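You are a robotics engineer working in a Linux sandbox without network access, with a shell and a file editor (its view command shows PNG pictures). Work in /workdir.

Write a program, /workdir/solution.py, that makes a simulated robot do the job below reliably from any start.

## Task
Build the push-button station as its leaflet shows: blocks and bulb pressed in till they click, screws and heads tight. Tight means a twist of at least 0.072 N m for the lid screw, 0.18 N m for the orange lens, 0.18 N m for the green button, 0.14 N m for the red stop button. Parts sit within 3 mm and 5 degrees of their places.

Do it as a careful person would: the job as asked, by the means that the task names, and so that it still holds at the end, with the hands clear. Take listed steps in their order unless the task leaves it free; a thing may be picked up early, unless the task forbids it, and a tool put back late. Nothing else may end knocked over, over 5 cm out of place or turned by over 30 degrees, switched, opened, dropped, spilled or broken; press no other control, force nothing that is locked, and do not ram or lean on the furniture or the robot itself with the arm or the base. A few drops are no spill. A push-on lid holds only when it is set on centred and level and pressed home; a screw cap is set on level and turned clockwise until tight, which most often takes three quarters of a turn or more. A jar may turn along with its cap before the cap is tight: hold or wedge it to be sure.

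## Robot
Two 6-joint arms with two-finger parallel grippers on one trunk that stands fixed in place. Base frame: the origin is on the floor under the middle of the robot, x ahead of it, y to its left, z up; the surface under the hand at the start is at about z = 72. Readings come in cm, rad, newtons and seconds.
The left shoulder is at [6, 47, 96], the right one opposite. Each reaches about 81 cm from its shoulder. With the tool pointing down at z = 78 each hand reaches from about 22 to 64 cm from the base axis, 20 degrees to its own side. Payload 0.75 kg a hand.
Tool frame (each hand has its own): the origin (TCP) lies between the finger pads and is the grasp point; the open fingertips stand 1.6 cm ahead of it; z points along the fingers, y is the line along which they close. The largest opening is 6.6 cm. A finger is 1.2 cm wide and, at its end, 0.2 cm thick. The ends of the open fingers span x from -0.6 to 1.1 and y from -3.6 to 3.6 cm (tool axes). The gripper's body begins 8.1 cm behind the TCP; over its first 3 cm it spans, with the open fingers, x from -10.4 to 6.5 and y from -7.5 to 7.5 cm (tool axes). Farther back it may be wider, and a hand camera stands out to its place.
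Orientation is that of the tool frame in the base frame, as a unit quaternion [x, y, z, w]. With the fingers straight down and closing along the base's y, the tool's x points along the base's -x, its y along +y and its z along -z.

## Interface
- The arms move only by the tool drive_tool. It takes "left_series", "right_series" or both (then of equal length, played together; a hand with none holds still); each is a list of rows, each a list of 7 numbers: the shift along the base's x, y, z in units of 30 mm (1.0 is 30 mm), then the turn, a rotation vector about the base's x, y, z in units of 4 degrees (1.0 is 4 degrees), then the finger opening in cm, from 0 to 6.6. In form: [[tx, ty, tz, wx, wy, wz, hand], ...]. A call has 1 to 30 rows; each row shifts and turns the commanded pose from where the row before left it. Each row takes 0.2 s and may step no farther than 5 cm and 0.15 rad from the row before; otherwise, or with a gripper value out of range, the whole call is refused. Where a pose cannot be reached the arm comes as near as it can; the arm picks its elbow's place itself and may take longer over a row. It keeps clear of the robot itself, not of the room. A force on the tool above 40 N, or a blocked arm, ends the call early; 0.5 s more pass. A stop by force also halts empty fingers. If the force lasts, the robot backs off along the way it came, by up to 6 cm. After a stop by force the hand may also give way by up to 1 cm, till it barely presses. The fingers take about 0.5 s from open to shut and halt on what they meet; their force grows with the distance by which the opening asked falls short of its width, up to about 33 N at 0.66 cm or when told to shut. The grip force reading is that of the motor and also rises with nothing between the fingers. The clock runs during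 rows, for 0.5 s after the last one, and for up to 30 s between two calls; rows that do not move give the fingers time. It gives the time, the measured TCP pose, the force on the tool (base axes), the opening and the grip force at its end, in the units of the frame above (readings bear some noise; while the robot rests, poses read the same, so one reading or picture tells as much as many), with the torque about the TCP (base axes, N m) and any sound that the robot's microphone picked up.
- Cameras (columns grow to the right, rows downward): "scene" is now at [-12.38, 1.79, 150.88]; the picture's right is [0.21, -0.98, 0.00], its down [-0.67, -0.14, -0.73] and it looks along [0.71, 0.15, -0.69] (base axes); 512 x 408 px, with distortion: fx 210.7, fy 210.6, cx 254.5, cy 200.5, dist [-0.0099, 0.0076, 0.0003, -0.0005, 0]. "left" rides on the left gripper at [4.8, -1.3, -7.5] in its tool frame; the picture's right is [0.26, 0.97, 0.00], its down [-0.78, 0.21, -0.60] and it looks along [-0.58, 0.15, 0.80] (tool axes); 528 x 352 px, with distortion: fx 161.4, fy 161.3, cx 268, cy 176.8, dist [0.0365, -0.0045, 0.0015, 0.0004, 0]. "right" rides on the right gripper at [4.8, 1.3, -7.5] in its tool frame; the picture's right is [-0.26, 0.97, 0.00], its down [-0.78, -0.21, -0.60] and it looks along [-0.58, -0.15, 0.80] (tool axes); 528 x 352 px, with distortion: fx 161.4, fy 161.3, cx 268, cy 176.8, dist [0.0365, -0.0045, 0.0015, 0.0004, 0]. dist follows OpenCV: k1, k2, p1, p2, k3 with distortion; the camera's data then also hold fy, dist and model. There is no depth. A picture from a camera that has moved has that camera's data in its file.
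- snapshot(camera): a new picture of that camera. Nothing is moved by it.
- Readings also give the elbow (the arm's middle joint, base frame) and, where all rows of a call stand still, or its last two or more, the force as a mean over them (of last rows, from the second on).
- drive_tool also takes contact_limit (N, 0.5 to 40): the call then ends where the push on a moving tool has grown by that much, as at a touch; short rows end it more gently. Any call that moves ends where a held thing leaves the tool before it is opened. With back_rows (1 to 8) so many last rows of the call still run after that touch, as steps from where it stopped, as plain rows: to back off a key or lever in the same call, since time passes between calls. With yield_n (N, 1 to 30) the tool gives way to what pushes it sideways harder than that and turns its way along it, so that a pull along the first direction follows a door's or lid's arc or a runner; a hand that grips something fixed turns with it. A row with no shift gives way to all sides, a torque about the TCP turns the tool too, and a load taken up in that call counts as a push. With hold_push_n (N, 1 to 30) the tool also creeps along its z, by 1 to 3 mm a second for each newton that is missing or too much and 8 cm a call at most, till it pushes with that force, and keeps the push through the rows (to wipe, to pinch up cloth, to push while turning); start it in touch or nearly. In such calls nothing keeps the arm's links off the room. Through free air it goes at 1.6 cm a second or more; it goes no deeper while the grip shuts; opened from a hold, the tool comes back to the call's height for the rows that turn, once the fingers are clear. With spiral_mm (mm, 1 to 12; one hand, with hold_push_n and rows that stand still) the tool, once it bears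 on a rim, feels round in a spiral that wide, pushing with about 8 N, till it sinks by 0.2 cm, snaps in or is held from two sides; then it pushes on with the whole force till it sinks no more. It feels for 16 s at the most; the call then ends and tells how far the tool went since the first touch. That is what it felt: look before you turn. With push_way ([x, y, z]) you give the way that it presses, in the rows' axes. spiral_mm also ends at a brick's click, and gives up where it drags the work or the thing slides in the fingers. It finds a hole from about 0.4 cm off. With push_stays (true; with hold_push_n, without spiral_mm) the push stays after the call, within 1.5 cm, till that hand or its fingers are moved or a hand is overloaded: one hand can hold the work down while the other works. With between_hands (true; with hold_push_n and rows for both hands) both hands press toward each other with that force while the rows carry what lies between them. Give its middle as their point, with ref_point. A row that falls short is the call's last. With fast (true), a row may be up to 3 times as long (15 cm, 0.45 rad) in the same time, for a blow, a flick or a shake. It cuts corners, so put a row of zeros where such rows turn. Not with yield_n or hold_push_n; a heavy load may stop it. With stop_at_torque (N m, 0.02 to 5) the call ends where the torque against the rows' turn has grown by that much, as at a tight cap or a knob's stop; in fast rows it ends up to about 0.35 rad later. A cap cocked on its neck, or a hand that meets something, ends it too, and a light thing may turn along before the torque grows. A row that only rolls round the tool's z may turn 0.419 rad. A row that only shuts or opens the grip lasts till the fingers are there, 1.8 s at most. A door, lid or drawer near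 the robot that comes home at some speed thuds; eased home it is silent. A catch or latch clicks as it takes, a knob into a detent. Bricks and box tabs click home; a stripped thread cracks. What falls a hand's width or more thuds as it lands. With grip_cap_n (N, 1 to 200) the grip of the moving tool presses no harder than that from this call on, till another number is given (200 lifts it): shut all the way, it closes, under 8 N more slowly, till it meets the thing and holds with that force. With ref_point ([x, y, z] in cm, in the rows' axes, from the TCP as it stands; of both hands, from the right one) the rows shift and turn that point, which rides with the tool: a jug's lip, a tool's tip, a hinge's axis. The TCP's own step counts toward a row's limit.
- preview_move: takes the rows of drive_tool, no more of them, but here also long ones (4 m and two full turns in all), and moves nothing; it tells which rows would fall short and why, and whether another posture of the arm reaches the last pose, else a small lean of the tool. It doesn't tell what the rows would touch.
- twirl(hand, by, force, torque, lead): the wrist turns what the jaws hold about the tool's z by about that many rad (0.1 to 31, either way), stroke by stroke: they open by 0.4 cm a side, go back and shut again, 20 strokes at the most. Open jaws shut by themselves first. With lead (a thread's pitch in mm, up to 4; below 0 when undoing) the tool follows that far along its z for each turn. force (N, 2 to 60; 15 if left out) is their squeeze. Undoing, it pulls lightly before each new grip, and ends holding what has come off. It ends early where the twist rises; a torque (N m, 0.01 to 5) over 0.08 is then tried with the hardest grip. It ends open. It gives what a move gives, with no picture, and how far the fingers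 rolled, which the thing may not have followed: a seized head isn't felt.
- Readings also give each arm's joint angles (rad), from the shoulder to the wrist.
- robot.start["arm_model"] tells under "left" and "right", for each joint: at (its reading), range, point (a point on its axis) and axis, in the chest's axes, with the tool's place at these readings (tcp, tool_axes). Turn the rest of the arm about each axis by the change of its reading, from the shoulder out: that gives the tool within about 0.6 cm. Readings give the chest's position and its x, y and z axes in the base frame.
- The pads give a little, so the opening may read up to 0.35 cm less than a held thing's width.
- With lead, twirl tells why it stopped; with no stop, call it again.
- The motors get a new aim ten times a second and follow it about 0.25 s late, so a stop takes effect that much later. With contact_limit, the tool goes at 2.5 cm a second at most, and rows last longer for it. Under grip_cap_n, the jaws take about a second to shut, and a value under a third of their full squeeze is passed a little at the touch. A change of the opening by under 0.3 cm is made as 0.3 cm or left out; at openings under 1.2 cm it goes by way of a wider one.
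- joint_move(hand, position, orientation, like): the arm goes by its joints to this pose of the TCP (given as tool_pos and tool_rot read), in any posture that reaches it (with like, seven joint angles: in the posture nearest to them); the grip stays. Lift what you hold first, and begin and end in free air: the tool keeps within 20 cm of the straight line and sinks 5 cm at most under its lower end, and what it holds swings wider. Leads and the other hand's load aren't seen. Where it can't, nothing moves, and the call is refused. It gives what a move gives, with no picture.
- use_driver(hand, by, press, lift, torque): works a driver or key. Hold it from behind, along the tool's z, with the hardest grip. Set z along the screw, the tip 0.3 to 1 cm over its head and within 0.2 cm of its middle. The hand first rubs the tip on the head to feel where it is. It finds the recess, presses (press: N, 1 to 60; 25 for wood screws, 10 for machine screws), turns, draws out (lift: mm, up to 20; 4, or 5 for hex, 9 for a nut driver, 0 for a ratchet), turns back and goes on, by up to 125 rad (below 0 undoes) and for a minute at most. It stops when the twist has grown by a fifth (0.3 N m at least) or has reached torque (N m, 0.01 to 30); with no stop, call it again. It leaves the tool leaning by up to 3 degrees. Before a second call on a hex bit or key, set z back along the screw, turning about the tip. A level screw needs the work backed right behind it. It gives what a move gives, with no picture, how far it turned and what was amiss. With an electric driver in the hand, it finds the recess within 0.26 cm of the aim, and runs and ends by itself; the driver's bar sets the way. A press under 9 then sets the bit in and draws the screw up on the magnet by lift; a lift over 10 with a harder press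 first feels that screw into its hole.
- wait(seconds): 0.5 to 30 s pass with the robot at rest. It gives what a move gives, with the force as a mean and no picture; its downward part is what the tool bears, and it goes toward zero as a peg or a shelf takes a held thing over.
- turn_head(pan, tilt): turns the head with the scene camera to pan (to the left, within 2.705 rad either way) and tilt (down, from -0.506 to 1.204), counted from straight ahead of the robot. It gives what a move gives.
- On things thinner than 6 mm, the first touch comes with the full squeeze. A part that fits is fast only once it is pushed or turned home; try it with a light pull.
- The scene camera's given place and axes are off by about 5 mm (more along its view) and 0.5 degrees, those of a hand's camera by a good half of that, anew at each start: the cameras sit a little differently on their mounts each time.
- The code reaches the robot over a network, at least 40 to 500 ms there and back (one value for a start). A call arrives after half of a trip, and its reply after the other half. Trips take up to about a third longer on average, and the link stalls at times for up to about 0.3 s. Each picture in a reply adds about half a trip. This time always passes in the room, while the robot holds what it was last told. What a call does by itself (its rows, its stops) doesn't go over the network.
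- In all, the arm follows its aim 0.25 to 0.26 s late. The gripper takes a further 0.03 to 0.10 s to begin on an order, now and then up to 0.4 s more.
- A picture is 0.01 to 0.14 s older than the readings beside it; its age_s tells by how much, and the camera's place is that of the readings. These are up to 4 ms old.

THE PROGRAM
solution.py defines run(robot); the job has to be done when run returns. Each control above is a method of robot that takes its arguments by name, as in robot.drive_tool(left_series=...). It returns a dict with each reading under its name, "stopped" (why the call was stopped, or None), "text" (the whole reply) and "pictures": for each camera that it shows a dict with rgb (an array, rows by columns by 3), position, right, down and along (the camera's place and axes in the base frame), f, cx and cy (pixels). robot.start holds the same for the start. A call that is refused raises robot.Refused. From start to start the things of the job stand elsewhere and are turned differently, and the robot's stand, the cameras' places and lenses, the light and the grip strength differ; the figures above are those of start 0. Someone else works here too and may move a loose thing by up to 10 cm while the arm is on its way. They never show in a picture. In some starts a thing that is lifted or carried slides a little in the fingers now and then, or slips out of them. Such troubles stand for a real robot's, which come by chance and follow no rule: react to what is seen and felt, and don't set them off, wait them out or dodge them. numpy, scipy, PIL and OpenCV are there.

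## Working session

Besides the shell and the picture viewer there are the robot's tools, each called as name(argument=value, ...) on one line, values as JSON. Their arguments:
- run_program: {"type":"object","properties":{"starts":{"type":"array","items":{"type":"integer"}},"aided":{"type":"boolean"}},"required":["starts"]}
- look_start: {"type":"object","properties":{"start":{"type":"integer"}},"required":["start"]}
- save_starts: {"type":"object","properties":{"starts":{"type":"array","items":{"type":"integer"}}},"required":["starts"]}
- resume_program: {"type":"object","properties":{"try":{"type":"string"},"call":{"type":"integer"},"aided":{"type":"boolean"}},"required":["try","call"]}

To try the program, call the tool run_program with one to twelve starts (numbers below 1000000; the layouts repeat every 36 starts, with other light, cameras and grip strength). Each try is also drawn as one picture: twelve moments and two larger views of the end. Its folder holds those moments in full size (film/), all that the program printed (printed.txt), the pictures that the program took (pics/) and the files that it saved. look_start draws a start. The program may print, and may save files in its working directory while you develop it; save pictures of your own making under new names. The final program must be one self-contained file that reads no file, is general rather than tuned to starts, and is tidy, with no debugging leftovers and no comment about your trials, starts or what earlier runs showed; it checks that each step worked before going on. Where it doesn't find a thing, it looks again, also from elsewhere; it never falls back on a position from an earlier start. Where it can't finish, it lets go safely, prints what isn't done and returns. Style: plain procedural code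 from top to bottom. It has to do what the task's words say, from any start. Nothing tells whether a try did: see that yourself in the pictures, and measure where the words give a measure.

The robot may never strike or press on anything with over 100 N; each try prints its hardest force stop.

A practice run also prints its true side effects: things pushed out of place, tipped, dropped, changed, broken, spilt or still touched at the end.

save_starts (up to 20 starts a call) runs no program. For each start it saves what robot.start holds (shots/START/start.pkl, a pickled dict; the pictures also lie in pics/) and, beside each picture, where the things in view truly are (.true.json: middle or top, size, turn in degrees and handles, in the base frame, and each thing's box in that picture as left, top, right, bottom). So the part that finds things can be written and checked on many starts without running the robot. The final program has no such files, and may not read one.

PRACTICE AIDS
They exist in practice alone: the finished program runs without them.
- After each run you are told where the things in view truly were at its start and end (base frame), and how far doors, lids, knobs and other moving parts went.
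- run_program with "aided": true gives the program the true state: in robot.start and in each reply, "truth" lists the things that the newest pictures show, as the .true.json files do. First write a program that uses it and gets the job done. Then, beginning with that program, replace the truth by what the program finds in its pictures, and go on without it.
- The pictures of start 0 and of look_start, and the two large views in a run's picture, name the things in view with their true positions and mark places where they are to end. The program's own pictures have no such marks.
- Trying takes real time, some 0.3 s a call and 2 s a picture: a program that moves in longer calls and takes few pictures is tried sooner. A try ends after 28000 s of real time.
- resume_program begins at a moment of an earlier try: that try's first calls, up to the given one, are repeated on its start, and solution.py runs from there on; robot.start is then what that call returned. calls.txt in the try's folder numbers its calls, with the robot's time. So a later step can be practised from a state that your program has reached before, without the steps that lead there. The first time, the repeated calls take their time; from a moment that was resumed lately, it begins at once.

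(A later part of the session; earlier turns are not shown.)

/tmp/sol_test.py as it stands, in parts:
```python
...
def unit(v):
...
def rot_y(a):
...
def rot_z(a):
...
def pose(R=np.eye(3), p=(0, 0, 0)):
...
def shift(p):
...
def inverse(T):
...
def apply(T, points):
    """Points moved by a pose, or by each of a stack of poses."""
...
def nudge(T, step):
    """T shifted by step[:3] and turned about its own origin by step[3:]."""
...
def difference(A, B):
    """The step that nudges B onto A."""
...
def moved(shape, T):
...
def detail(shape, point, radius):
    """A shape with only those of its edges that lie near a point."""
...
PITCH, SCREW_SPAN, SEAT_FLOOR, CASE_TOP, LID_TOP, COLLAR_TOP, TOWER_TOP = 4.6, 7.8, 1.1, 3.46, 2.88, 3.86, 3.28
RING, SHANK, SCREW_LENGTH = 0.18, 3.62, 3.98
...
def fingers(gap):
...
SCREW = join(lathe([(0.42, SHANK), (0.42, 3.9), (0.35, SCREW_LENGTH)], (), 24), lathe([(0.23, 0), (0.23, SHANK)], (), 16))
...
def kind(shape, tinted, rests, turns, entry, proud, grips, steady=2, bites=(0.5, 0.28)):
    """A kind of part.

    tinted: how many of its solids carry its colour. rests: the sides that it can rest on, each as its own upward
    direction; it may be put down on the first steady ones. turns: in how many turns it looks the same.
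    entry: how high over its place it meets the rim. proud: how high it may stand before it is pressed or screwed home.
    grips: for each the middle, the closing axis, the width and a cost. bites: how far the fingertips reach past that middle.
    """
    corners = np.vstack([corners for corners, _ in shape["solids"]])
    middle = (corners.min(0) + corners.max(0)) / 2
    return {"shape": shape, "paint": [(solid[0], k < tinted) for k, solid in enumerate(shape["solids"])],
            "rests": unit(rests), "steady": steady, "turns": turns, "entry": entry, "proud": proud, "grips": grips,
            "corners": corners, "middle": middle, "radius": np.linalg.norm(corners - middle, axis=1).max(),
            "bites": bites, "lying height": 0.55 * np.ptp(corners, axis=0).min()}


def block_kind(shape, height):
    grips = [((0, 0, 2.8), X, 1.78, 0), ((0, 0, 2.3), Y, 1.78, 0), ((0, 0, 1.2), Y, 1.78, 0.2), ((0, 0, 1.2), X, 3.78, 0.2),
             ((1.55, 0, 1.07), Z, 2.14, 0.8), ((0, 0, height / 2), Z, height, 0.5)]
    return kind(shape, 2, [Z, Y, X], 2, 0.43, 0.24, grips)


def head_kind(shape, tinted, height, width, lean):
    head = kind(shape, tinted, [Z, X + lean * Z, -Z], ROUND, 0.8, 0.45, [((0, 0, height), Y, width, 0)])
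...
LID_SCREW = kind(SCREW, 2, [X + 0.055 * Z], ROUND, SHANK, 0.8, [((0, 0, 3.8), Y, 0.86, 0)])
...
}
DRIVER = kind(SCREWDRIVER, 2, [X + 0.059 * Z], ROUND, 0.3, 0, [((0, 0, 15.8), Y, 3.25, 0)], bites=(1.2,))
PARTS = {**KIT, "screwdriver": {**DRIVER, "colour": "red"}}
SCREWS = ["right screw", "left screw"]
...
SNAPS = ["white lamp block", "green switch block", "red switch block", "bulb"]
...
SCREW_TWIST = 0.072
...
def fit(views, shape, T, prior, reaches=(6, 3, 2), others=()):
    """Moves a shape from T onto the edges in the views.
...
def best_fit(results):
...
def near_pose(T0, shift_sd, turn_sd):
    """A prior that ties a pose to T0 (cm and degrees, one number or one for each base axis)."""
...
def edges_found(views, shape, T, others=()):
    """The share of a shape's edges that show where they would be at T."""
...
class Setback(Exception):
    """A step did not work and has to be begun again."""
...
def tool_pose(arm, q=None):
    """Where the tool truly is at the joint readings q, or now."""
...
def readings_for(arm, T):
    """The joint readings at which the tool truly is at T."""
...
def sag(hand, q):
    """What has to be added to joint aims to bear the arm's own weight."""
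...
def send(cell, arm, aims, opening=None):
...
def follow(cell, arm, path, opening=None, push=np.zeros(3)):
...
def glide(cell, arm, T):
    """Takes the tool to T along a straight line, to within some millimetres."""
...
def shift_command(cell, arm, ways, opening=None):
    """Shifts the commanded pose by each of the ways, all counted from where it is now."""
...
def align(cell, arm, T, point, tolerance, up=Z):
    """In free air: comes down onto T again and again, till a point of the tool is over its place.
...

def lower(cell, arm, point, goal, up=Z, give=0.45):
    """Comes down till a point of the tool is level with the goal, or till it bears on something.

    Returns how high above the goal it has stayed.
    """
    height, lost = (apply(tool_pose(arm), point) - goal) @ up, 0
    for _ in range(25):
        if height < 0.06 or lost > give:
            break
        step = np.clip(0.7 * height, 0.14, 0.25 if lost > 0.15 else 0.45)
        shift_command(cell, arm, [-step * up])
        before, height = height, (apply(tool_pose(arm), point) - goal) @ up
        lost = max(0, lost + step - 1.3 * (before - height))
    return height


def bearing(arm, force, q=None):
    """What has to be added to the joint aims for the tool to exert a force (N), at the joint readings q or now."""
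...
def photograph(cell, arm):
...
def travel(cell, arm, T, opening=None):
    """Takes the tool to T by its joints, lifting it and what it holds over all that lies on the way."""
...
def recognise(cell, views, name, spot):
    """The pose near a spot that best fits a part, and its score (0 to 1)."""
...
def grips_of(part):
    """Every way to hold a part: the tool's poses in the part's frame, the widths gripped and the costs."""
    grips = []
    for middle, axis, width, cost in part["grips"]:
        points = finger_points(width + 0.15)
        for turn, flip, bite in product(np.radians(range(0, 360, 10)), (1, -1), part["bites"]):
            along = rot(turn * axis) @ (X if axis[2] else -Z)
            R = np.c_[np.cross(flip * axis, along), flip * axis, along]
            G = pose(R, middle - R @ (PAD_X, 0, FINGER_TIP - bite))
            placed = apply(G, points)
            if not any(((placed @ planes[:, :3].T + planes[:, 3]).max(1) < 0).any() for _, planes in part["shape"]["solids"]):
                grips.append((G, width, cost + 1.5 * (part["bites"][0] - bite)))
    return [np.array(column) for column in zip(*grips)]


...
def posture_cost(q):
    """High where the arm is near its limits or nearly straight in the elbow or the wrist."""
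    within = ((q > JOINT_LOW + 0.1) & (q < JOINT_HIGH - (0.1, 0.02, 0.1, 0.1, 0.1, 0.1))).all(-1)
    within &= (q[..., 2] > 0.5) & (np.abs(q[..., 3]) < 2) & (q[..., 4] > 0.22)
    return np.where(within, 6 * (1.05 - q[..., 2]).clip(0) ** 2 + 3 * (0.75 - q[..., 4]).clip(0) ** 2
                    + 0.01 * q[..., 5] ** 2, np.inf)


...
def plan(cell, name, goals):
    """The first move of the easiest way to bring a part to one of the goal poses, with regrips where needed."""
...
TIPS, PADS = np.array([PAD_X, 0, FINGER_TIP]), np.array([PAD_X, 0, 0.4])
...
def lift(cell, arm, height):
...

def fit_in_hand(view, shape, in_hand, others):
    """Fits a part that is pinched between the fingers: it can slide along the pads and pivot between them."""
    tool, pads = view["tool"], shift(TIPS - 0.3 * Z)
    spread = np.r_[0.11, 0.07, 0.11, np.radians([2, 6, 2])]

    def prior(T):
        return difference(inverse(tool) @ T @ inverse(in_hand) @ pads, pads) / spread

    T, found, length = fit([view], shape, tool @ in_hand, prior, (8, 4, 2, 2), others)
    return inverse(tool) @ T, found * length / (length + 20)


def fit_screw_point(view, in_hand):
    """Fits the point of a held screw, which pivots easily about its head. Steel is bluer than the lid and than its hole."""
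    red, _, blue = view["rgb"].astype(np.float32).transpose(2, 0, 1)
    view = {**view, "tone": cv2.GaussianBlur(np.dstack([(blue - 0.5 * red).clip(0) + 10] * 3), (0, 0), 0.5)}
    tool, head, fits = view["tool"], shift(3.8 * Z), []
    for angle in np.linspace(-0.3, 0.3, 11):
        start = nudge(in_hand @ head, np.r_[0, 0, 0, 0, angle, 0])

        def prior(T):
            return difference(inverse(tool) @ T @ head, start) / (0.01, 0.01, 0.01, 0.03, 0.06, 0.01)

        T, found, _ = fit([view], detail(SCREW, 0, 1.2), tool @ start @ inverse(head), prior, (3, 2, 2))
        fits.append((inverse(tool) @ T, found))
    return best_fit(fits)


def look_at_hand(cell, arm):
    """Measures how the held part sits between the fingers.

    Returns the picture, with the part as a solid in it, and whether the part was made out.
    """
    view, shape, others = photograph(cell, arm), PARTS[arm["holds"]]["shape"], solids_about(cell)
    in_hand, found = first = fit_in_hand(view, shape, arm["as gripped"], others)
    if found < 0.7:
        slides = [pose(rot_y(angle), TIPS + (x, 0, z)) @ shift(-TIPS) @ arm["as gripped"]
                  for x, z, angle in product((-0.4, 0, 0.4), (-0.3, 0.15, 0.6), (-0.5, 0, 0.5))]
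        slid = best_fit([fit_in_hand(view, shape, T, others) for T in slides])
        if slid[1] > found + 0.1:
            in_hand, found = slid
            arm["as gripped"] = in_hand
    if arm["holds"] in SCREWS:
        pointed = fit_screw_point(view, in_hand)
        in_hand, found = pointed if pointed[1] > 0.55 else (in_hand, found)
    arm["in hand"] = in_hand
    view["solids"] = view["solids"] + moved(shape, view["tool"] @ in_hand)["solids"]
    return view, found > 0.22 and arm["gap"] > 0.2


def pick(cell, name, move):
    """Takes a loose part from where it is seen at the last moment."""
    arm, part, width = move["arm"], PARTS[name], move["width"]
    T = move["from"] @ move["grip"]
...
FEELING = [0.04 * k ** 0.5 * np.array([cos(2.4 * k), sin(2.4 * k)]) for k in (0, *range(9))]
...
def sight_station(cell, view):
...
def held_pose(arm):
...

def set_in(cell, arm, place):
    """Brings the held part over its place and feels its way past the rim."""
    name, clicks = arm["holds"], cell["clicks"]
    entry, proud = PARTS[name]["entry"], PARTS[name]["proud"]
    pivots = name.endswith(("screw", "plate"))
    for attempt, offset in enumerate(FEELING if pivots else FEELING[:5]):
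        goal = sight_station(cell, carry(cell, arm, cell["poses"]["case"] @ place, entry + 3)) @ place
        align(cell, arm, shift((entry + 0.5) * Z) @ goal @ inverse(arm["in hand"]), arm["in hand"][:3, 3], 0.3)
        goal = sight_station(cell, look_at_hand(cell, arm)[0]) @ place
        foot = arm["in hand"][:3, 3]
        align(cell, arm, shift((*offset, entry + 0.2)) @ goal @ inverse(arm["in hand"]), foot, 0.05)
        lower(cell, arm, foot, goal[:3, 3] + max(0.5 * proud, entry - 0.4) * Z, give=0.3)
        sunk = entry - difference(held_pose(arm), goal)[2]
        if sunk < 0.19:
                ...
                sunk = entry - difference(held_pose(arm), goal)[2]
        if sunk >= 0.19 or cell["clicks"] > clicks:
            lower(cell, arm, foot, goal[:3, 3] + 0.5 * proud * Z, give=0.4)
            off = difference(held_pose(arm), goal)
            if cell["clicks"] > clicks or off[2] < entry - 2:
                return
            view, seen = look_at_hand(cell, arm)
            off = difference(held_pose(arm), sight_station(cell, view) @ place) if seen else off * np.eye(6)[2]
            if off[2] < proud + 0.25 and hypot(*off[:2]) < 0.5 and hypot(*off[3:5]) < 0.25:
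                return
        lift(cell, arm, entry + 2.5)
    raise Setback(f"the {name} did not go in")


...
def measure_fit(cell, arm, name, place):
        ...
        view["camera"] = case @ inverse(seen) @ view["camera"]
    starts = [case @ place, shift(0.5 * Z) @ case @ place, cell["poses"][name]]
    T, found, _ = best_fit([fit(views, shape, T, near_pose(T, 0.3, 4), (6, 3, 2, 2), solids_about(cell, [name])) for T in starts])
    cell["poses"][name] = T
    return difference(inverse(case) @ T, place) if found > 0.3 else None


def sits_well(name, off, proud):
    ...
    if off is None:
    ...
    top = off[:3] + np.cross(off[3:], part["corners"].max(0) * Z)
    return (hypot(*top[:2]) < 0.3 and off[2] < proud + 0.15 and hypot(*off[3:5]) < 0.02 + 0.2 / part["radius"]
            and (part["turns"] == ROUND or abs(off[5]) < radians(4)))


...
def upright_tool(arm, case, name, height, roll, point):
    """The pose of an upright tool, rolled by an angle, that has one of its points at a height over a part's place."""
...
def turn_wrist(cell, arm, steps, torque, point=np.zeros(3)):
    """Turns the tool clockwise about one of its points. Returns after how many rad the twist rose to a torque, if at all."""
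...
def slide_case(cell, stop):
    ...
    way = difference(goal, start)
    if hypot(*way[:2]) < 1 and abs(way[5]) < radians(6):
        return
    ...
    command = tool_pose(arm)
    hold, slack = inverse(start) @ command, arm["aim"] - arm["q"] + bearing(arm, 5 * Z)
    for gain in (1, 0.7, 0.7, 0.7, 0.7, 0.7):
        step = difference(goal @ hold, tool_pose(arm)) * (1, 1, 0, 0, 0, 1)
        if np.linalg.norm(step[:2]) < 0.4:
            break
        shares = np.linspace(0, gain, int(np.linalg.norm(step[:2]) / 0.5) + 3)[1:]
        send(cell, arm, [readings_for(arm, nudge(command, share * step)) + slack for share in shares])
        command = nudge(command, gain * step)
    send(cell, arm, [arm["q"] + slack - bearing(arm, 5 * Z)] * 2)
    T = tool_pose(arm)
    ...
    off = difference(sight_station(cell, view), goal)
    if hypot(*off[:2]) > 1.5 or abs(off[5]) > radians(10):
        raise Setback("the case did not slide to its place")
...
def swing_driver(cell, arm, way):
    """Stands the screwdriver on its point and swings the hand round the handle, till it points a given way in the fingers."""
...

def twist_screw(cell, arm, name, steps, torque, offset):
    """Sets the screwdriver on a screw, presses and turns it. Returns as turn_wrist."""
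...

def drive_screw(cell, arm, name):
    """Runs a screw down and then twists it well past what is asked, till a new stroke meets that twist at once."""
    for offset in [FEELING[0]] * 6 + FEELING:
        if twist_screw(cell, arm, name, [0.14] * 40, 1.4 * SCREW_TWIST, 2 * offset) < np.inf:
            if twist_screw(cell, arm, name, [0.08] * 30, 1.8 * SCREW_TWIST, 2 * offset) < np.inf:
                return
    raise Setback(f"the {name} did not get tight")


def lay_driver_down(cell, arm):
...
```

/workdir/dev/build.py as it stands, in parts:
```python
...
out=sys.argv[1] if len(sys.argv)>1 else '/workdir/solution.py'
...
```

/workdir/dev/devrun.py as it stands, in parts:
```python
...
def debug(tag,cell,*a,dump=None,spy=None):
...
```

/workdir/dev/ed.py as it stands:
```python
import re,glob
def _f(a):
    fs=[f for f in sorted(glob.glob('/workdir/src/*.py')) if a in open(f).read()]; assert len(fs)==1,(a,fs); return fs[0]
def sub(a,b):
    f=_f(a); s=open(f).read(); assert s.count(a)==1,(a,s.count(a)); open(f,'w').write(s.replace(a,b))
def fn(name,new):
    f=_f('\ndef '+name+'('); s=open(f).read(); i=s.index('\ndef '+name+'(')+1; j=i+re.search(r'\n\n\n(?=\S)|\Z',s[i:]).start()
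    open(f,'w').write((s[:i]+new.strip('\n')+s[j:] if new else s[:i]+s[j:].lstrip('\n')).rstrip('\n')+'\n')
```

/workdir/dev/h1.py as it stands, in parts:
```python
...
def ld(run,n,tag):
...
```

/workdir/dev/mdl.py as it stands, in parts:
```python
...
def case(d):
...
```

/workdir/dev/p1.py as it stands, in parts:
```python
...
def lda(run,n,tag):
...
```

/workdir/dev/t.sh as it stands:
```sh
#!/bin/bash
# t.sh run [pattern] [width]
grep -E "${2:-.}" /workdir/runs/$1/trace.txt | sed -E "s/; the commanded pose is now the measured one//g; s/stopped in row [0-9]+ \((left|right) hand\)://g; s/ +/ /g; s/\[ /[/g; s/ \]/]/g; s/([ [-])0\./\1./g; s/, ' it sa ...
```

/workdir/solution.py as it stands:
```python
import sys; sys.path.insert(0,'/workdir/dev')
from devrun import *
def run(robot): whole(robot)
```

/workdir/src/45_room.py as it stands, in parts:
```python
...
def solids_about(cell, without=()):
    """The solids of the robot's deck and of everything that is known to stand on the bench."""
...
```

View /workdir/v/a.png

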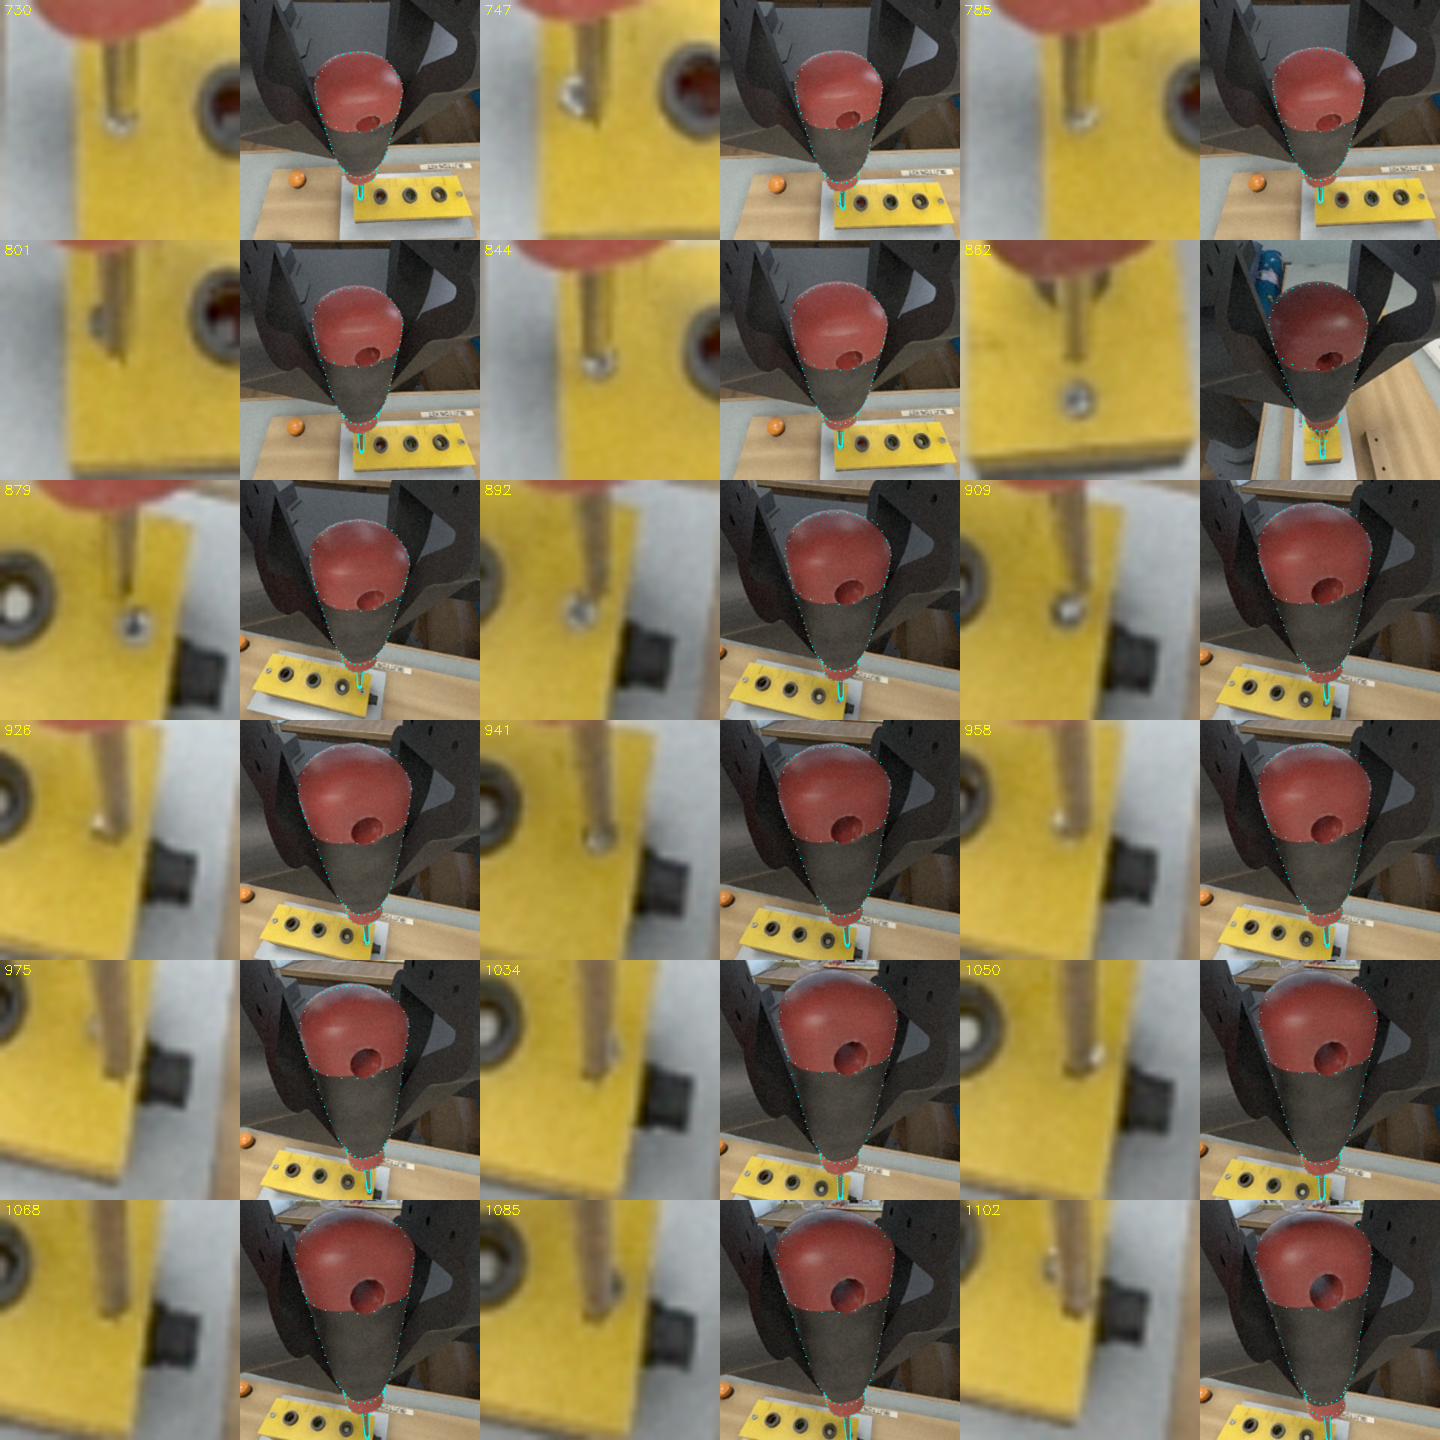

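```bash
cd /workdir; for s in 34 12; do echo == $s; dev/t.sh 034_start$s 'aligned|lower|settled|felt|check' 150 | sed -E 's/^\[[0-9]+ [0-9]+s\] (lower|felt)/   \1/' | awk '/aligned/{printf "\n%s",$0;next}/check/{printf "\n%s",$0;next}{printf " |%s",$0}' | sed -E 's/\[(\S+ \S+ \S+) \S+ \S+ [^] ]+\]/[\1]/g; s/ +/ /g; s/\[[0-9]+ [0-9]+s\] settled [a-z ]+[0-9]/settled/'; done
```

```text
== 34

[91 202s] aligned white lamp block 0 [.042 -.038 .703] | lower .084 [.026 -.056 .346] [-3.5 3.6 10.4]
[105 225s] aligned white lamp block 1 [.012 .006 .631] | lower .285 [-.063 -.046 .145] [.8 .2 1.] |settled [.04 -.065 .102] [.8 .2 1.]
[119 247s] check white lamp block .834 [-.013 -.016 -.025]
[177 360s] aligned green switch block 0 [-.014 .084 .622] | lower .291 [-.048 .09 .139] [-1.4 1.1 .5] |settled [.07 .244 .189] [-1.4 1.1 .5]
[192 383s] check green switch block .704 [-.027 -.022 -.017]
[247 498s] aligned red switch block 0 [-.054 -. .647] | lower .101 [-.014 -.023 .329] [-3.6 6.3 8.]
[263 525s] aligned red switch block 1 [.067 .004 .655] | lower .228 [.039 .029 .202] [-5.5 7. 7.7] |settled [.073 -.509 .162] [-9.8 10.7 11.9]
[282 554s] aligned red switch block 2 [-.018 -.035 .796] | lower .392 [-.013 -.03 .038] [-2.8 2.1 .9] |settled [.02 -.025 .032] [-2.8 2.1 .9]
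[297 577s] check red switch block .669 [-.032 .001 .01]
[416 839s] aligned bulb 0 [-.047 .021 1.021] | lower -.152 [-.013 .006 1.002] [-4.7 4.2 9.8]
[427 860s] aligned bulb 1 [.003 .046 1.053] | lower -.018 [.079 -.06 .868] [-6.6 4.4 6.3] | felt [-.046 .252 .589] [-.59 .14 4.8] |settled [.091 .075 .606] [-6.4 4.3 4.9]
[446 903s] check bulb .781 [-.021 .026 .049]
[472 959s] aligned lid 0 [.009 .015 .56] | lower .39 [.023 .037 -.] [.6 -.1 1.7] |settled [-. .079 .001] [.6 -.1 1.7]
[483 975s] check lid .816 [-.012 .079 .011]
[773 1574s] aligned right screw 0 [-.013 -.001 3.861] | lower .429 [-.038 -.032 3.191] [.4 -.2 .9] |settled [.185 .064 .793] [-.3 -.5 9.4]
[790 1598s] check right screw .559 [.139 .126 .628]
[815 1656s] aligned left screw 0 [-.023 -.005 3.677] | lower .479 [.016 .028 3.141] [.5 -.1 1.1] |settled [.023 -.058 .448] [-.6 .9 4.1]
[833 1680s] check left screw .632 [-.042 .046 .16]
[1250 2550s] check right screw .871 [-.013 .032 -.059]
[1256 2564s] check left screw .752 [-.006 -.013 -.029]
[1319 2698s] aligned black plate 0 [-.017 .02 1.138] | lower .412 [-.027 .008 .568] [.6 .7 1.3] |settled [-.114 .033 -.478] [-2.5 -3.2 10.4]
[1335 2720s] check black plate .625 [-.017 -. -.002]
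[1384 2820s] aligned white plate 0 [-. .01 1.16] | lower .374 [.021 .014 .606] [1.1 .7 .] |settled [.024 -.017 .069] [-.4 -.9 4.7]
[1398 2840s] check white plate .814 [-.002 -.041 .01]
[1452 2952s] aligned red plate 0 [.032 .029 1.189] | lower .406 [.044 -.004 .574] [.2 -1.1 .5] |settled [-.136 .052 .187] [. .2 1.8]
[1465 2971s] check red plate .748 [.03 .022 .029]
[1494 3040s] aligned green button 0 [.018 .014 .923] | lower .439 [.027 .041 .361] [1.1 . .7] |settled [-.009 -.107 .198] [.2 .8 .9]
[1508 3067s] check green button .73 [-.008 -.017 .268]
[1571 3207s] check green button .697 [.026 .001 .005]
[1594 3255s] aligned orange lens 0 [.019 .015 1.131] | lower .398 [.01 -.024 .402] [-.1 .3 1.] |settled [-.03 .037 .266] [1.1 1.6 5.]
[1606 3273s] check orange lens .698 [.018 -.007 .288]
[1668 3405s] check orange lens .71 [.024 -.033 -.014]
[1690 3449s] aligned red stop button 0 [-.036 -.001 1.004] | lower .569 [.079 .02 .231] [2.1 .6 .5] |settled [-.136 -.082 .452] [2.1 .6 .5]
[1702 3468s] check red stop button .69 [.024 .033 .332]
[1762 3595s] check red stop button .75 [.087 -.13 -.001]== 12

[120 268s] aligned white lamp block 0 [-.018 .046 .593] | lower -.16 [.101 .093 .59] [-1.2 -.7 .9]
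[133 293s] aligned white lamp block 1 [.05 -.059 .787] | lower .305 [-.051 .174 .125] [.2 .6 .3] |settled [-.039 .127 .129] [.2 .6 .3]
[150 320s] check white lamp block .849 [-.009 .017 -.036]
[238 506s] aligned green switch block 0 [-.072 -.033 .48] | lower .112 [.052 .04 .318] [-2.5 -4.2 3.9]
[248 523s] aligned green switch block 1 [-.017 -.022 .762] | lower .354 [.148 -.007 .076] [-2.3 -1.8 2.4] |settled [.147 .006 .062] [-2.3 -1.8 2.4]
[265 547s] check green switch block .737 [-.027 .028 -.016]
[315 662s] aligned red switch block 0 [.008 .033 .804] | lower .315 [-.033 .021 .115] [-1.3 -1.4 1.] |settled [-.03 .113 .105] [-1.3 -1.4 1.]
[330 688s] check red switch block .71 [-.03 .002 -.003]
[355 744s] aligned bulb 0 [-.023 .034 1.055] | lower .169 [.02 -.073 .681] [-3.7 2.4 6.]
[367 765s] aligned bulb 1 [.02 -.007 1.13] | lower .026 [.021 -.083 .824] [-6.1 6.6 7.7] | felt [.092 -.143 .593] [.02 .49 4.77] |settled [.043 -.032 .584] [-2.9 2. 2.9]
[389 804s] check bulb .856 [-.016 .028 -.012]
[423 874s] aligned lid 0 [.066 -.004 .561] | lower .347 [.079 -.015 .043] [1.7 . .2] |settled [.026 -.102 -.071] [1.7 . .2]
[435 892s] check lid .771 [-.025 .019 .023]
[624 1262s] aligned right screw 0 [-.019 .032 3.85] | lower .367 [-.082 -.007 3.253] [.2 .3 .8] |settled [.241 .154 .715] [-1.3 .1 13.1]
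[642 1288s] check right screw .615 [.141 .165 .662]
[666 1336s] aligned left screw 0 [-.041 .028 3.975] | lower .438 [-.029 .036 3.182] [.5 1.6 .6] |settled [-.046 .032 .346] [-.8 .3 3.6]
[684 1361s] check left screw .631 [.018 .052 .179]
```

```bash
cd /workdir/dev; python - <<'EOF'
from p1 import *
import collections,re
d=collections.defaultdict(list)
for f in glob.glob('/workdir/runs/0[23][0-9]_*/trace.txt'):
    for l in open(f):
        m=re.match(r'\[.*?\] check ([a-z ]+) ([0-9.]+) ',l)
        if m: d[m[1]].append(float(m[2]))
for k,v in d.items(): print(k,np.round(sorted(v),2))
def steely(view):
    red, _, blue = view["rgb"].astype(np.float32).transpose(2, 0, 1)
    return {**view, "tone": cv2.GaussianBlur(np.dstack([(blue - 0.5 * red).clip(0) + 10] * 3), (0, 0), 0.5)}
nxt={'black plate':'green button','white plate':'orange lens','red plate':'red stop button','white lamp block':'bulb','lid':'black plate','green switch block':'red switch block'}
for f in sorted(glob.glob('/workdir/runs/034_*/dbg/*check_all.pkl')):
    run=f.split('/')[3]; n=int(f.split('/')[-1][:4]); vs,cell,a,tr=lda(run,n,'check'); name=a[0]
    def chk(vs,name):
        P=cell['poses']['case']@shift(PARTS[name]['place'])
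        T,f,_=best_fit([fit(vs,PARTS[name]['shape'],T,near_pose(T,.3,4),(6,3,2,2),solids_about(cell,[name])) for T in (P,shift(.5*Z)@P)]); return round(f,2),difference(T,P)
    if name in SCREWS: print(run,n,name,*chk(vs,name),*chk([steely(v) for v in vs],name))
    elif name in nxt: print(run,n,'absent',nxt[name],*chk(vs,nxt[name]))
EOF
```

```text
lid [0.59 0.65 0.68 0.74 0.74 0.77 0.78 0.8  0.82 0.84]
right screw [0.34 0.56 0.57 0.58 0.6  0.61 0.62 0.65 0.72 0.72 0.72 0.74 0.79 0.87]
white lamp block [0.75 0.77 0.83 0.85]
green switch block [0.6  0.7  0.74]
red switch block [0.65 0.67 0.71]
bulb [0.71 0.78 0.86]
left screw [0.59 0.63 0.63 0.75]
black plate [0.62]
white plate [0.81]
red plate [0.75]
green button [0.7  0.73]
orange lens [0.7  0.71]
red stop button [0.69 0.75]
034_start0 188 absent bulb 0.28 [ 0.094 -0.101 -0.046 -0.075 -0.022 -0.   ]
034_start12 150 absent bulb 0.21 [-0.089 -0.122 -0.009 -0.051  0.065  0.001]
034_start12 265 absent red switch block 0.29 [-0.008 -0.078  0.419 -0.074  0.08   0.024]
034_start12 435 absent black plate 0.4 [-0.033 -0.013 -0.179 -0.141 -0.107 -0.046]
034_start12 642 right screw 0.61 [ 0.041  0.08   0.66  -0.022  0.023  0.   ] 0.48 [ 0.013  0.126  0.922 -0.013  0.022  0.002]
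034_start12 684 left screw 0.63 [ 0.018  0.052  0.179  0.007 -0.003  0.001] 0.49 [-0.023  0.066  0.531 -0.001  0.011 -0.002]
034_start34 119 absent bulb 0.22 [ 0.022  0.092  0.102  0.04  -0.018 -0.003]
034_start34 192 absent red switch block 0.28 [-0.148  0.043  0.521  0.008 -0.1    0.019]
034_start34 483 absent black plate 0.5 [-0.    -0.019 -0.286  0.069 -0.099  0.007]
034_start34 790 right screw 0.56 [ 0.061  0.093  0.622 -0.015  0.012  0.002] 0.43 [ 0.11   0.027  0.585 -0.029  0.022 -0.002]
034_start34 833 left screw 0.63 [-0.042  0.047  0.16   0.003  0.008  0.   ] 0.41 [ 0.062  0.011  0.184 -0.007  0.001  0.   ]
034_start34 1250 right screw 0.87 [-0.012  0.032 -0.059 -0.002  0.001 -0.001] 0.46 [-0.016  0.01   0.415 -0.002 -0.008  0.   ]
034_start34 1256 left screw 0.75 [-0.006 -0.013 -0.029 -0.006 -0.002 -0.   ] 0.72 [ 0.045 -0.035 -0.082 -0.004 -0.004  0.001]
034_start34 1335 absent green button 0.38 [-0.009  0.019 -0.417  0.013 -0.01  -0.014]
034_start34 1398 absent orange lens 0.33 [-0.033 -0.054 -0.424 -0.004  0.075 -0.01 ]
034_start34 1465 absent red stop button 0.27 [-0.261 -0.157  0.672 -0.054  0.016 -0.004]
034_start9 110 absent bulb 0.31 [ 0.136  0.102  0.073  0.071 -0.111 -0.   ]
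034_start9 183 absent red switch block 0.28 [-0.085 -0.044  0.396 -0.002  0.083  0.03 ]
034_start9 343 absent black plate 0.45 [-0.009 -0.122 -0.275  0.034 -0.099 -0.02 ]
034_start9 400 absent black plate 0.43 [-0.066  0.005 -0.248  0.098 -0.067  0.03 ]
034_start9 678 right screw 0.34 [ 0.046  0.057  0.188 -0.005  0.004 -0.001] 0.04 [ 0.005 -0.141  0.567  0.028 -0.     0.   ]
034_start9 718 left screw 0.59 [-0.042  0.1    0.629 -0.018 -0.006 -0.002] 0.47 [-0.013  0.111  0.875 -0.026 -0.011  0.004]
```

```bash
cd /workdir/dev; python - <<'EOF'
from ed import *
# diagonal grips, joint margin
sub('''((0, 0, height / 2), Z, height, 0.5)]
''','''((0, 0, height / 2), Z, height, 0.5)]
    for side in (1, -1):
        diagonals = [((1.89, 0, 0), (-1.89, 0, 2.14)), ((1.89, 0, 0), (-0.89, 0, TOWER_TOP)), ((1.89, 0.89, 1.2), (-1.89, -0.89, 1.2))]
        grips += [((a + b) / 2, unit(a - b), np.linalg.norm(a - b) - 0.1, 3) for a, b in np.multiply(diagonals, (side, 1, 1))]
''')
sub("(X if axis[2] else -Z)","(np.cross(Y, axis) if axis[2] else -Z)")
sub("JOINT_HIGH - (0.1, 0.02, 0.1","JOINT_HIGH - (0.1, 0.01, 0.1")
sub("                    + 0.01 * q[..., 5] ** 2, np.inf)","                    + 30 * (q[..., 1] - 1.18).clip(0) + 0.01 * q[..., 5] ** 2, np.inf)")
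# in-hand fits
fn('fit_in_hand','''
def fit_in_hand(view, part, in_hand, others):
    """Fits a part that is pinched between the fingers: it can slide along the pads and pivot between them."""
    tool, pads, creep = view["tool"], shift(TIPS - 0.3 * Z), part["creep"]
    spread = np.r_[creep * np.array([1, 0.64, 1]), np.radians([2, 6, 2])]

    def prior(T):
        return difference(inverse(tool) @ T @ inverse(in_hand) @ pads, pads) / spread

    T, found, length = fit([view], part["shape"], tool @ in_hand, prior, (14,) * (creep > 0.2) + (8, 4, 2, 2), others)
    return inverse(tool) @ T, found * length / (length + 20)
''')
fn('fit_screw_point','''
def steely(view):
    """A view in which steel stands out, by its share of blue, and the lid's holes do not."""
    red, _, blue = view["rgb"].astype(np.float32).transpose(2, 0, 1)
    return {**view, "tone": cv2.GaussianBlur(np.dstack([(blue - 0.5 * red).clip(0) + 10] * 3), (0, 0), 0.5)}


def fit_screw_point(view, in_hand):
    """Fits the point of a held screw, which pivots easily about its head."""
    tool, head, fits = view["tool"], shift(3.8 * Z), []
    for angle in np.linspace(-0.3, 0.3, 11):
        start = nudge(in_hand @ head, np.r_[0, 0, 0, 0, angle, 0])

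        def prior(T):
            return difference(inverse(tool) @ T @ head, start) / (0.01, 0.01, 0.01, 0.03, 0.06, 0.01)

        T, found, length = fit([view], detail(SCREW, 0, 1.2), tool @ start @ inverse(head), prior, (3, 2, 2))
        fits.append((inverse(tool) @ T, found * min(length / 13, 1)))
    return best_fit(fits)
''')
fn('look_at_hand','''
def look_at_hand(cell, arm):
    """Measures how the held part sits between the fingers.

    Returns the picture, with the part as a solid in it, and whether the part was made out.
    """
    view, part, others = photograph(cell, arm), PARTS[arm["holds"]], solids_about(cell)
    in_hand, found = fit_in_hand(view, part, arm["as gripped"], others)
    if found < 0.7:
        slides = [pose(rot_y(angle), TIPS + (x, 0, z)) @ shift(-TIPS) @ arm["as gripped"]
                  for x, z, angle in product((-0.4, 0, 0.4), (-0.3, 0.15, 0.6), (-0.5, 0, 0.5))]
        slid = best_fit([fit_in_hand(view, part, T, others) for T in slides])
        if slid[1] > found + 0.1:
            in_hand, found = slid
            arm["as gripped"] = in_hand
    if arm["holds"] in SCREWS:
        pointed = fit_screw_point(steely(view), in_hand)
        in_hand, found = pointed if pointed[1] > 0.55 else (in_hand, found)
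    elif arm["holds"] == "screwdriver":
        arm["as gripped"] = in_hand
    debug("hand", cell, view, part["shape"], view["tool"] @ in_hand, found, difference(in_hand @ inverse(arm["in hand"]) @ shift(TIPS), shift(TIPS)), arm["gap"])
    arm["in hand"] = in_hand
    view["solids"] = view["solids"] + moved(part["shape"], view["tool"] @ in_hand)["solids"]
    return view, found > 0.22 and arm["gap"] > 0.2
''')
sub('''"bites": bites, "lying height"''','''"bites": bites, "creep": 0.11, "lying height"''')
sub('''{**DRIVER, "colour": "red"}''','''{**DRIVER, "colour": "red", "creep": 0.25}''')
sub("[((0, 0, 15.8), Y, 3.25, 0)]","[((0, 0, 17), Y, 3.27, 0)]")
# lowering with a force limit
sub("def lower(cell, arm, point, goal, up=Z, give=0.45):","def lower(cell, arm, point, goal, up=Z, give=0.45, gently=False):")
sub('''        if height < 0.06 or lost > give:
            break
        step = np.clip(0.7 * height, 0.14, 0.25 if lost > 0.15 else 0.45)''','''        if height < 0.06 or lost > give or (gently and bears(arm)):
            break
        step = np.clip(0.7 * height, 0.14, 0.2 if gently else 0.25 if lost > 0.15 else 0.45)''')
sub('''def lower(''','''def bears(arm):
    return arm["force"][2] > 4


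def lower(''')
sub("max(0.5 * proud, entry - 0.4) * Z, give=0.3)","max(0.5 * proud, entry - 0.4) * Z, give=0.3, gently=pivots)")
sub('''        if sunk >= 0.19 or cell["clicks"] > clicks:
            lower(cell, arm, foot, goal[:3, 3] + 0.5 * proud * Z, give=0.4)
            off = difference(held_pose(arm), goal)
            if cell["clicks"] > clicks or off[2] < entry - 2:
                debug("settled", cell, name, attempt, off, arm["force"])
                return
            view, seen = look_at_hand(cell, arm)
            off = difference(held_pose(arm), sight_station(cell, view) @ place) if seen else off * np.eye(6)[2]
            debug("settled", cell, name, attempt, off, arm["force"])
            if off[2] < proud + 0.25 and hypot(*off[:2]) < 0.5 and hypot(*off[3:5]) < 0.25:
                return
''','''        if (sunk >= 0.19 and (sink_screw if name in SCREWS else settle)(cell, arm, place)) or cell["clicks"] > clicks:
            return
''')
sub('''def set_in(''','''def settle(cell, arm, place):
    """Lowers a part that has passed the rim. Returns whether it is seen to be in."""
    goal, proud = cell["poses"]["case"] @ place, PARTS[arm["holds"]]["proud"]
    lower(cell, arm, arm["in hand"][:3, 3], goal[:3, 3] + 0.5 * proud * Z, give=0.4)
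    felt = difference(held_pose(arm), goal) * np.eye(6)[2]
    view, seen = look_at_hand(cell, arm)
    off = difference(held_pose(arm), sight_station(cell, view) @ place) if seen else felt
    debug("settled", cell, arm["holds"], off, arm["force"])
    return off[2] < proud + 0.25 and hypot(*off[:2]) < 0.5 and hypot(*off[3:5]) < 0.25


def sink_screw(cell, arm, place):
    """Lowers a screw through the lid, and stirs it till it drops into the case. Returns whether it is through the lid."""
    if bears(arm):
        return False
    foot, goal = arm["in hand"][:3, 3], apply(cell["poses"]["case"] @ place, 0.3 * Z)
    height = lower(cell, arm, foot, goal + Z, give=0.4) + 1
    for stir in [0 * X] + [0.15 * k ** 0.5 * rot_z(2.4 * k) @ X for k in range(1, 7)]:
        if height > 0.22:
            way = (goal + stir - held_pose(arm)[:3, 3]) * (1, 1, 0)
            shift_command(cell, arm, [way + 0.2 * bears(arm) * Z])
            height = lower(cell, arm, foot, goal, give=0.25, gently=True)
            debug("stirred", cell, height, held_pose(arm)[:3, 3] - goal, arm["force"])
    return height < 1


def set_in(''')
sub('''    return difference(inverse(case) @ T, place) if found > 0.3 else None''','''    if found < (0.3 if name in SNAPS else 0.42) or (name in SCREWS and edges_found([*map(steely, views)], shape, T, others) < 0.15):
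        return None
    return difference(inverse(case) @ T, place)''')
sub('''near_pose(T, 0.3, 4), (6, 3, 2, 2), solids_about(cell, [name]))''','''near_pose(T, 0.3, 4), (6, 3, 2, 2), others)''')
sub('''    starts = [case @ place, shift(0.5 * Z) @ case @ place, cell["poses"][name]]''','''    starts, others = [case @ place, shift(0.5 * Z) @ case @ place, cell["poses"][name]], solids_about(cell, [name])''')
sub("and off[2] < proud + 0.15 and","and -0.17 < off[2] < proud + 0.15 and")
# sliding
sub('''    hold, slack = inverse(start) @ command, arm["aim"] - arm["q"] + bearing(arm, 5 * Z)
    for gain in (1, 0.7, 0.7, 0.7, 0.7, 0.7):''','''    hold = inverse(start) @ command
    for gain in (1, 0.7, 0.6, 0.5, 0.5):''')
sub("if np.linalg.norm(step[:2]) < 0.4:","if np.linalg.norm(step[:2]) < 0.7:")
sub('''        send(cell, arm, [readings_for(arm, nudge(command, share * step)) + slack for share in shares])''','''        follow(cell, arm, [readings_for(arm, nudge(command, share * step)) for share in shares], push=4 * Z)''')
sub('''    send(cell, arm, [arm["q"] + slack - bearing(arm, 5 * Z)] * 2)''','''    send(cell, arm, [arm["q"] + sag(arm["hand"], arm["q"])] * 2)''')
sub("if hypot(*way[:2]) < 1 and abs(way[5]) < radians(6):","if hypot(*way[:2]) < 1.5 and abs(way[5]) < radians(6):")
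sub("if hypot(*off[:2]) > 1.5 or abs(off[5]) > radians(10):","if hypot(*off[:2]) > 1.8 or abs(off[5]) > radians(8):")
# driver
fn('twist_screw','''
def twist_screw(cell, arm, name, steps, torque, press):
    """Sets the screwdriver on a screw, presses and turns it. Returns as turn_wrist."""
    swing_driver(cell, arm, Z)
    hold = name, SCREW_LENGTH, -sum(steps) / 2
    for offset in FEELING[1:6]:
        travel(cell, arm, shift(4 * Z) @ upright_tool(arm, cell["poses"]["case"], *hold, arm["in hand"][:3, 3]))
        view, held = look_at_hand(cell, arm)
        point = arm["in hand"][:3, 3]
        if not held or point[2] < 15:
            raise Setback("the screwdriver has slid in the fingers")
        T = shift((*2 * offset, 0)) @ upright_tool(arm, sight_station(cell, view), *hold, point)
        align(cell, arm, shift(1.1 * Z) @ T, point, 0.06)
        height = lower(cell, arm, point, apply(T, point) - 0.6 * Z, give=0.22, gently=True) - 0.6
        debug("seton", cell, apply(tool_pose(arm), point) - apply(T, point), arm["force"], point)
        if height > -0.33:
            send(cell, arm, [arm["aim"] + bearing(arm, -share * press * Z) for share in (0.4, 0.7, 1)])
            debug("pressed", cell, apply(tool_pose(arm), point) - apply(T, point), arm["force"])
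            turned = turn_wrist(cell, arm, steps, torque, point)
            debug("turned", cell, name, torque, turned, arm["moment"][2], arm["force"], apply(tool_pose(arm), point) - apply(T, point), spy=arm)
            glide(cell, arm, shift(4 * Z) @ tool_pose(arm))
            return turned
        lift(cell, arm, 4)
    raise Setback(f"the screwdriver did not find the {name}")
''')
fn('drive_screw','''
def drive_screw(cell, arm, name):
    """Runs a screw down and then twists it well past what is asked, till a new stroke meets that twist at once."""
    for _ in range(10):
        if twist_screw(cell, arm, name, [0.14] * 40, 1.4 * SCREW_TWIST, 5) < np.inf:
            if twist_screw(cell, arm, name, [0.08] * 30, 1.8 * SCREW_TWIST, 8) < np.inf:
                return
    raise Setback(f"the {name} did not get tight")
''')
EOF
python build.py /tmp/sol_test.py
python - <<'EOF'
from p1 import *
run='034_start12'
ns=[int(f.split('/')[-1][:4]) for f in sorted(glob.glob(f'/workdir/runs/{run}/dbg/*station.pkl'))]; ns=[n for n in ns if 730<=n<=1130]; H=None
for n in ns:
    v,T0=ld(run,n,'hand'); H=inverse(v['tool'])@T0 if H is None else H
    H,f=fit_in_hand(v,PARTS['screwdriver'],H,[]); print(n,H[:3,3],round(f,2),end='; ')
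for n in (649,651,653):
    v,T0=ld('034_start9',n,'hand'); H=inverse(v['tool'])@T0 if n==649 else H
    h,f=fit_screw_point(steely(v),fit_in_hand(v,LID_SCREW,H,[])[0]); print(n,h[:3,3],f)
vs,cell,a,truth=lda('034_start0',194,'inspect'); name,spot=a[0],a[2]; cell['poses'][name]=recognise(cell,vs,name,spot)[0]
t=time.time(); m=plan(cell,name,[cell['poses']['case']@shift(PARTS[name]['place'])]); print(m['cost'],m['width'],m['final'],time.time()-t)
EOF
```

```text
unused globals []
backdrop shadows {'alike'}
telling shadows {'alike'}
likely_spots shadows {'plan'}
posture_cost shadows {'within'}
plan shadows {'grip'}
set_in shadows {'attempt'}
2075 lines; longest 137
730 [ 0.513  0.005 15.972] 0.61; 747 [ 1.312  0.002 15.828] 0.62; 785 [ 0.511  0.009 15.65 ] 0.6; 801 [ 1.412  0.07  15.589] 0.66; 844 [ 0.456  0.011 15.345] 0.62; 862 [ 0.353 -0.167 15.2  ] 0.58; 879 [ 0.423  0.1   15.177] 0.6; 892 [ 0.393 -0.123 15.327] 0.41; 909 [ 0.141 -0.584 15.111] 0.35; 926 [ 0.345 -0.548 14.987] 0.42; 941 [ 0.574 -0.506 14.869] 0.42; 958 [ 0.958 -0.414 14.493] 0.48; 975 [ 1.726 -0.341 14.263] 0.58; 1034 [ 1.319  0.213 13.948] 0.58; 1050 [ 1.396  0.158 13.942] 0.58; 1068 [ 1.398 -0.237 13.922] 0.57; 1085 [ 1.594 -0.233 13.898] 0.58; 1102 [ 2.138 -0.204 13.794] 0.58; 649 [-0.083  0.1    5.03 ] 0.8759134061574014
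651 [-0.157  0.043  4.979] 0.8479270442281397
653 [-0.069  0.093  5.013] 0.8459369186767005
5.044792163729656 1.78 True 4.249019622802734
```

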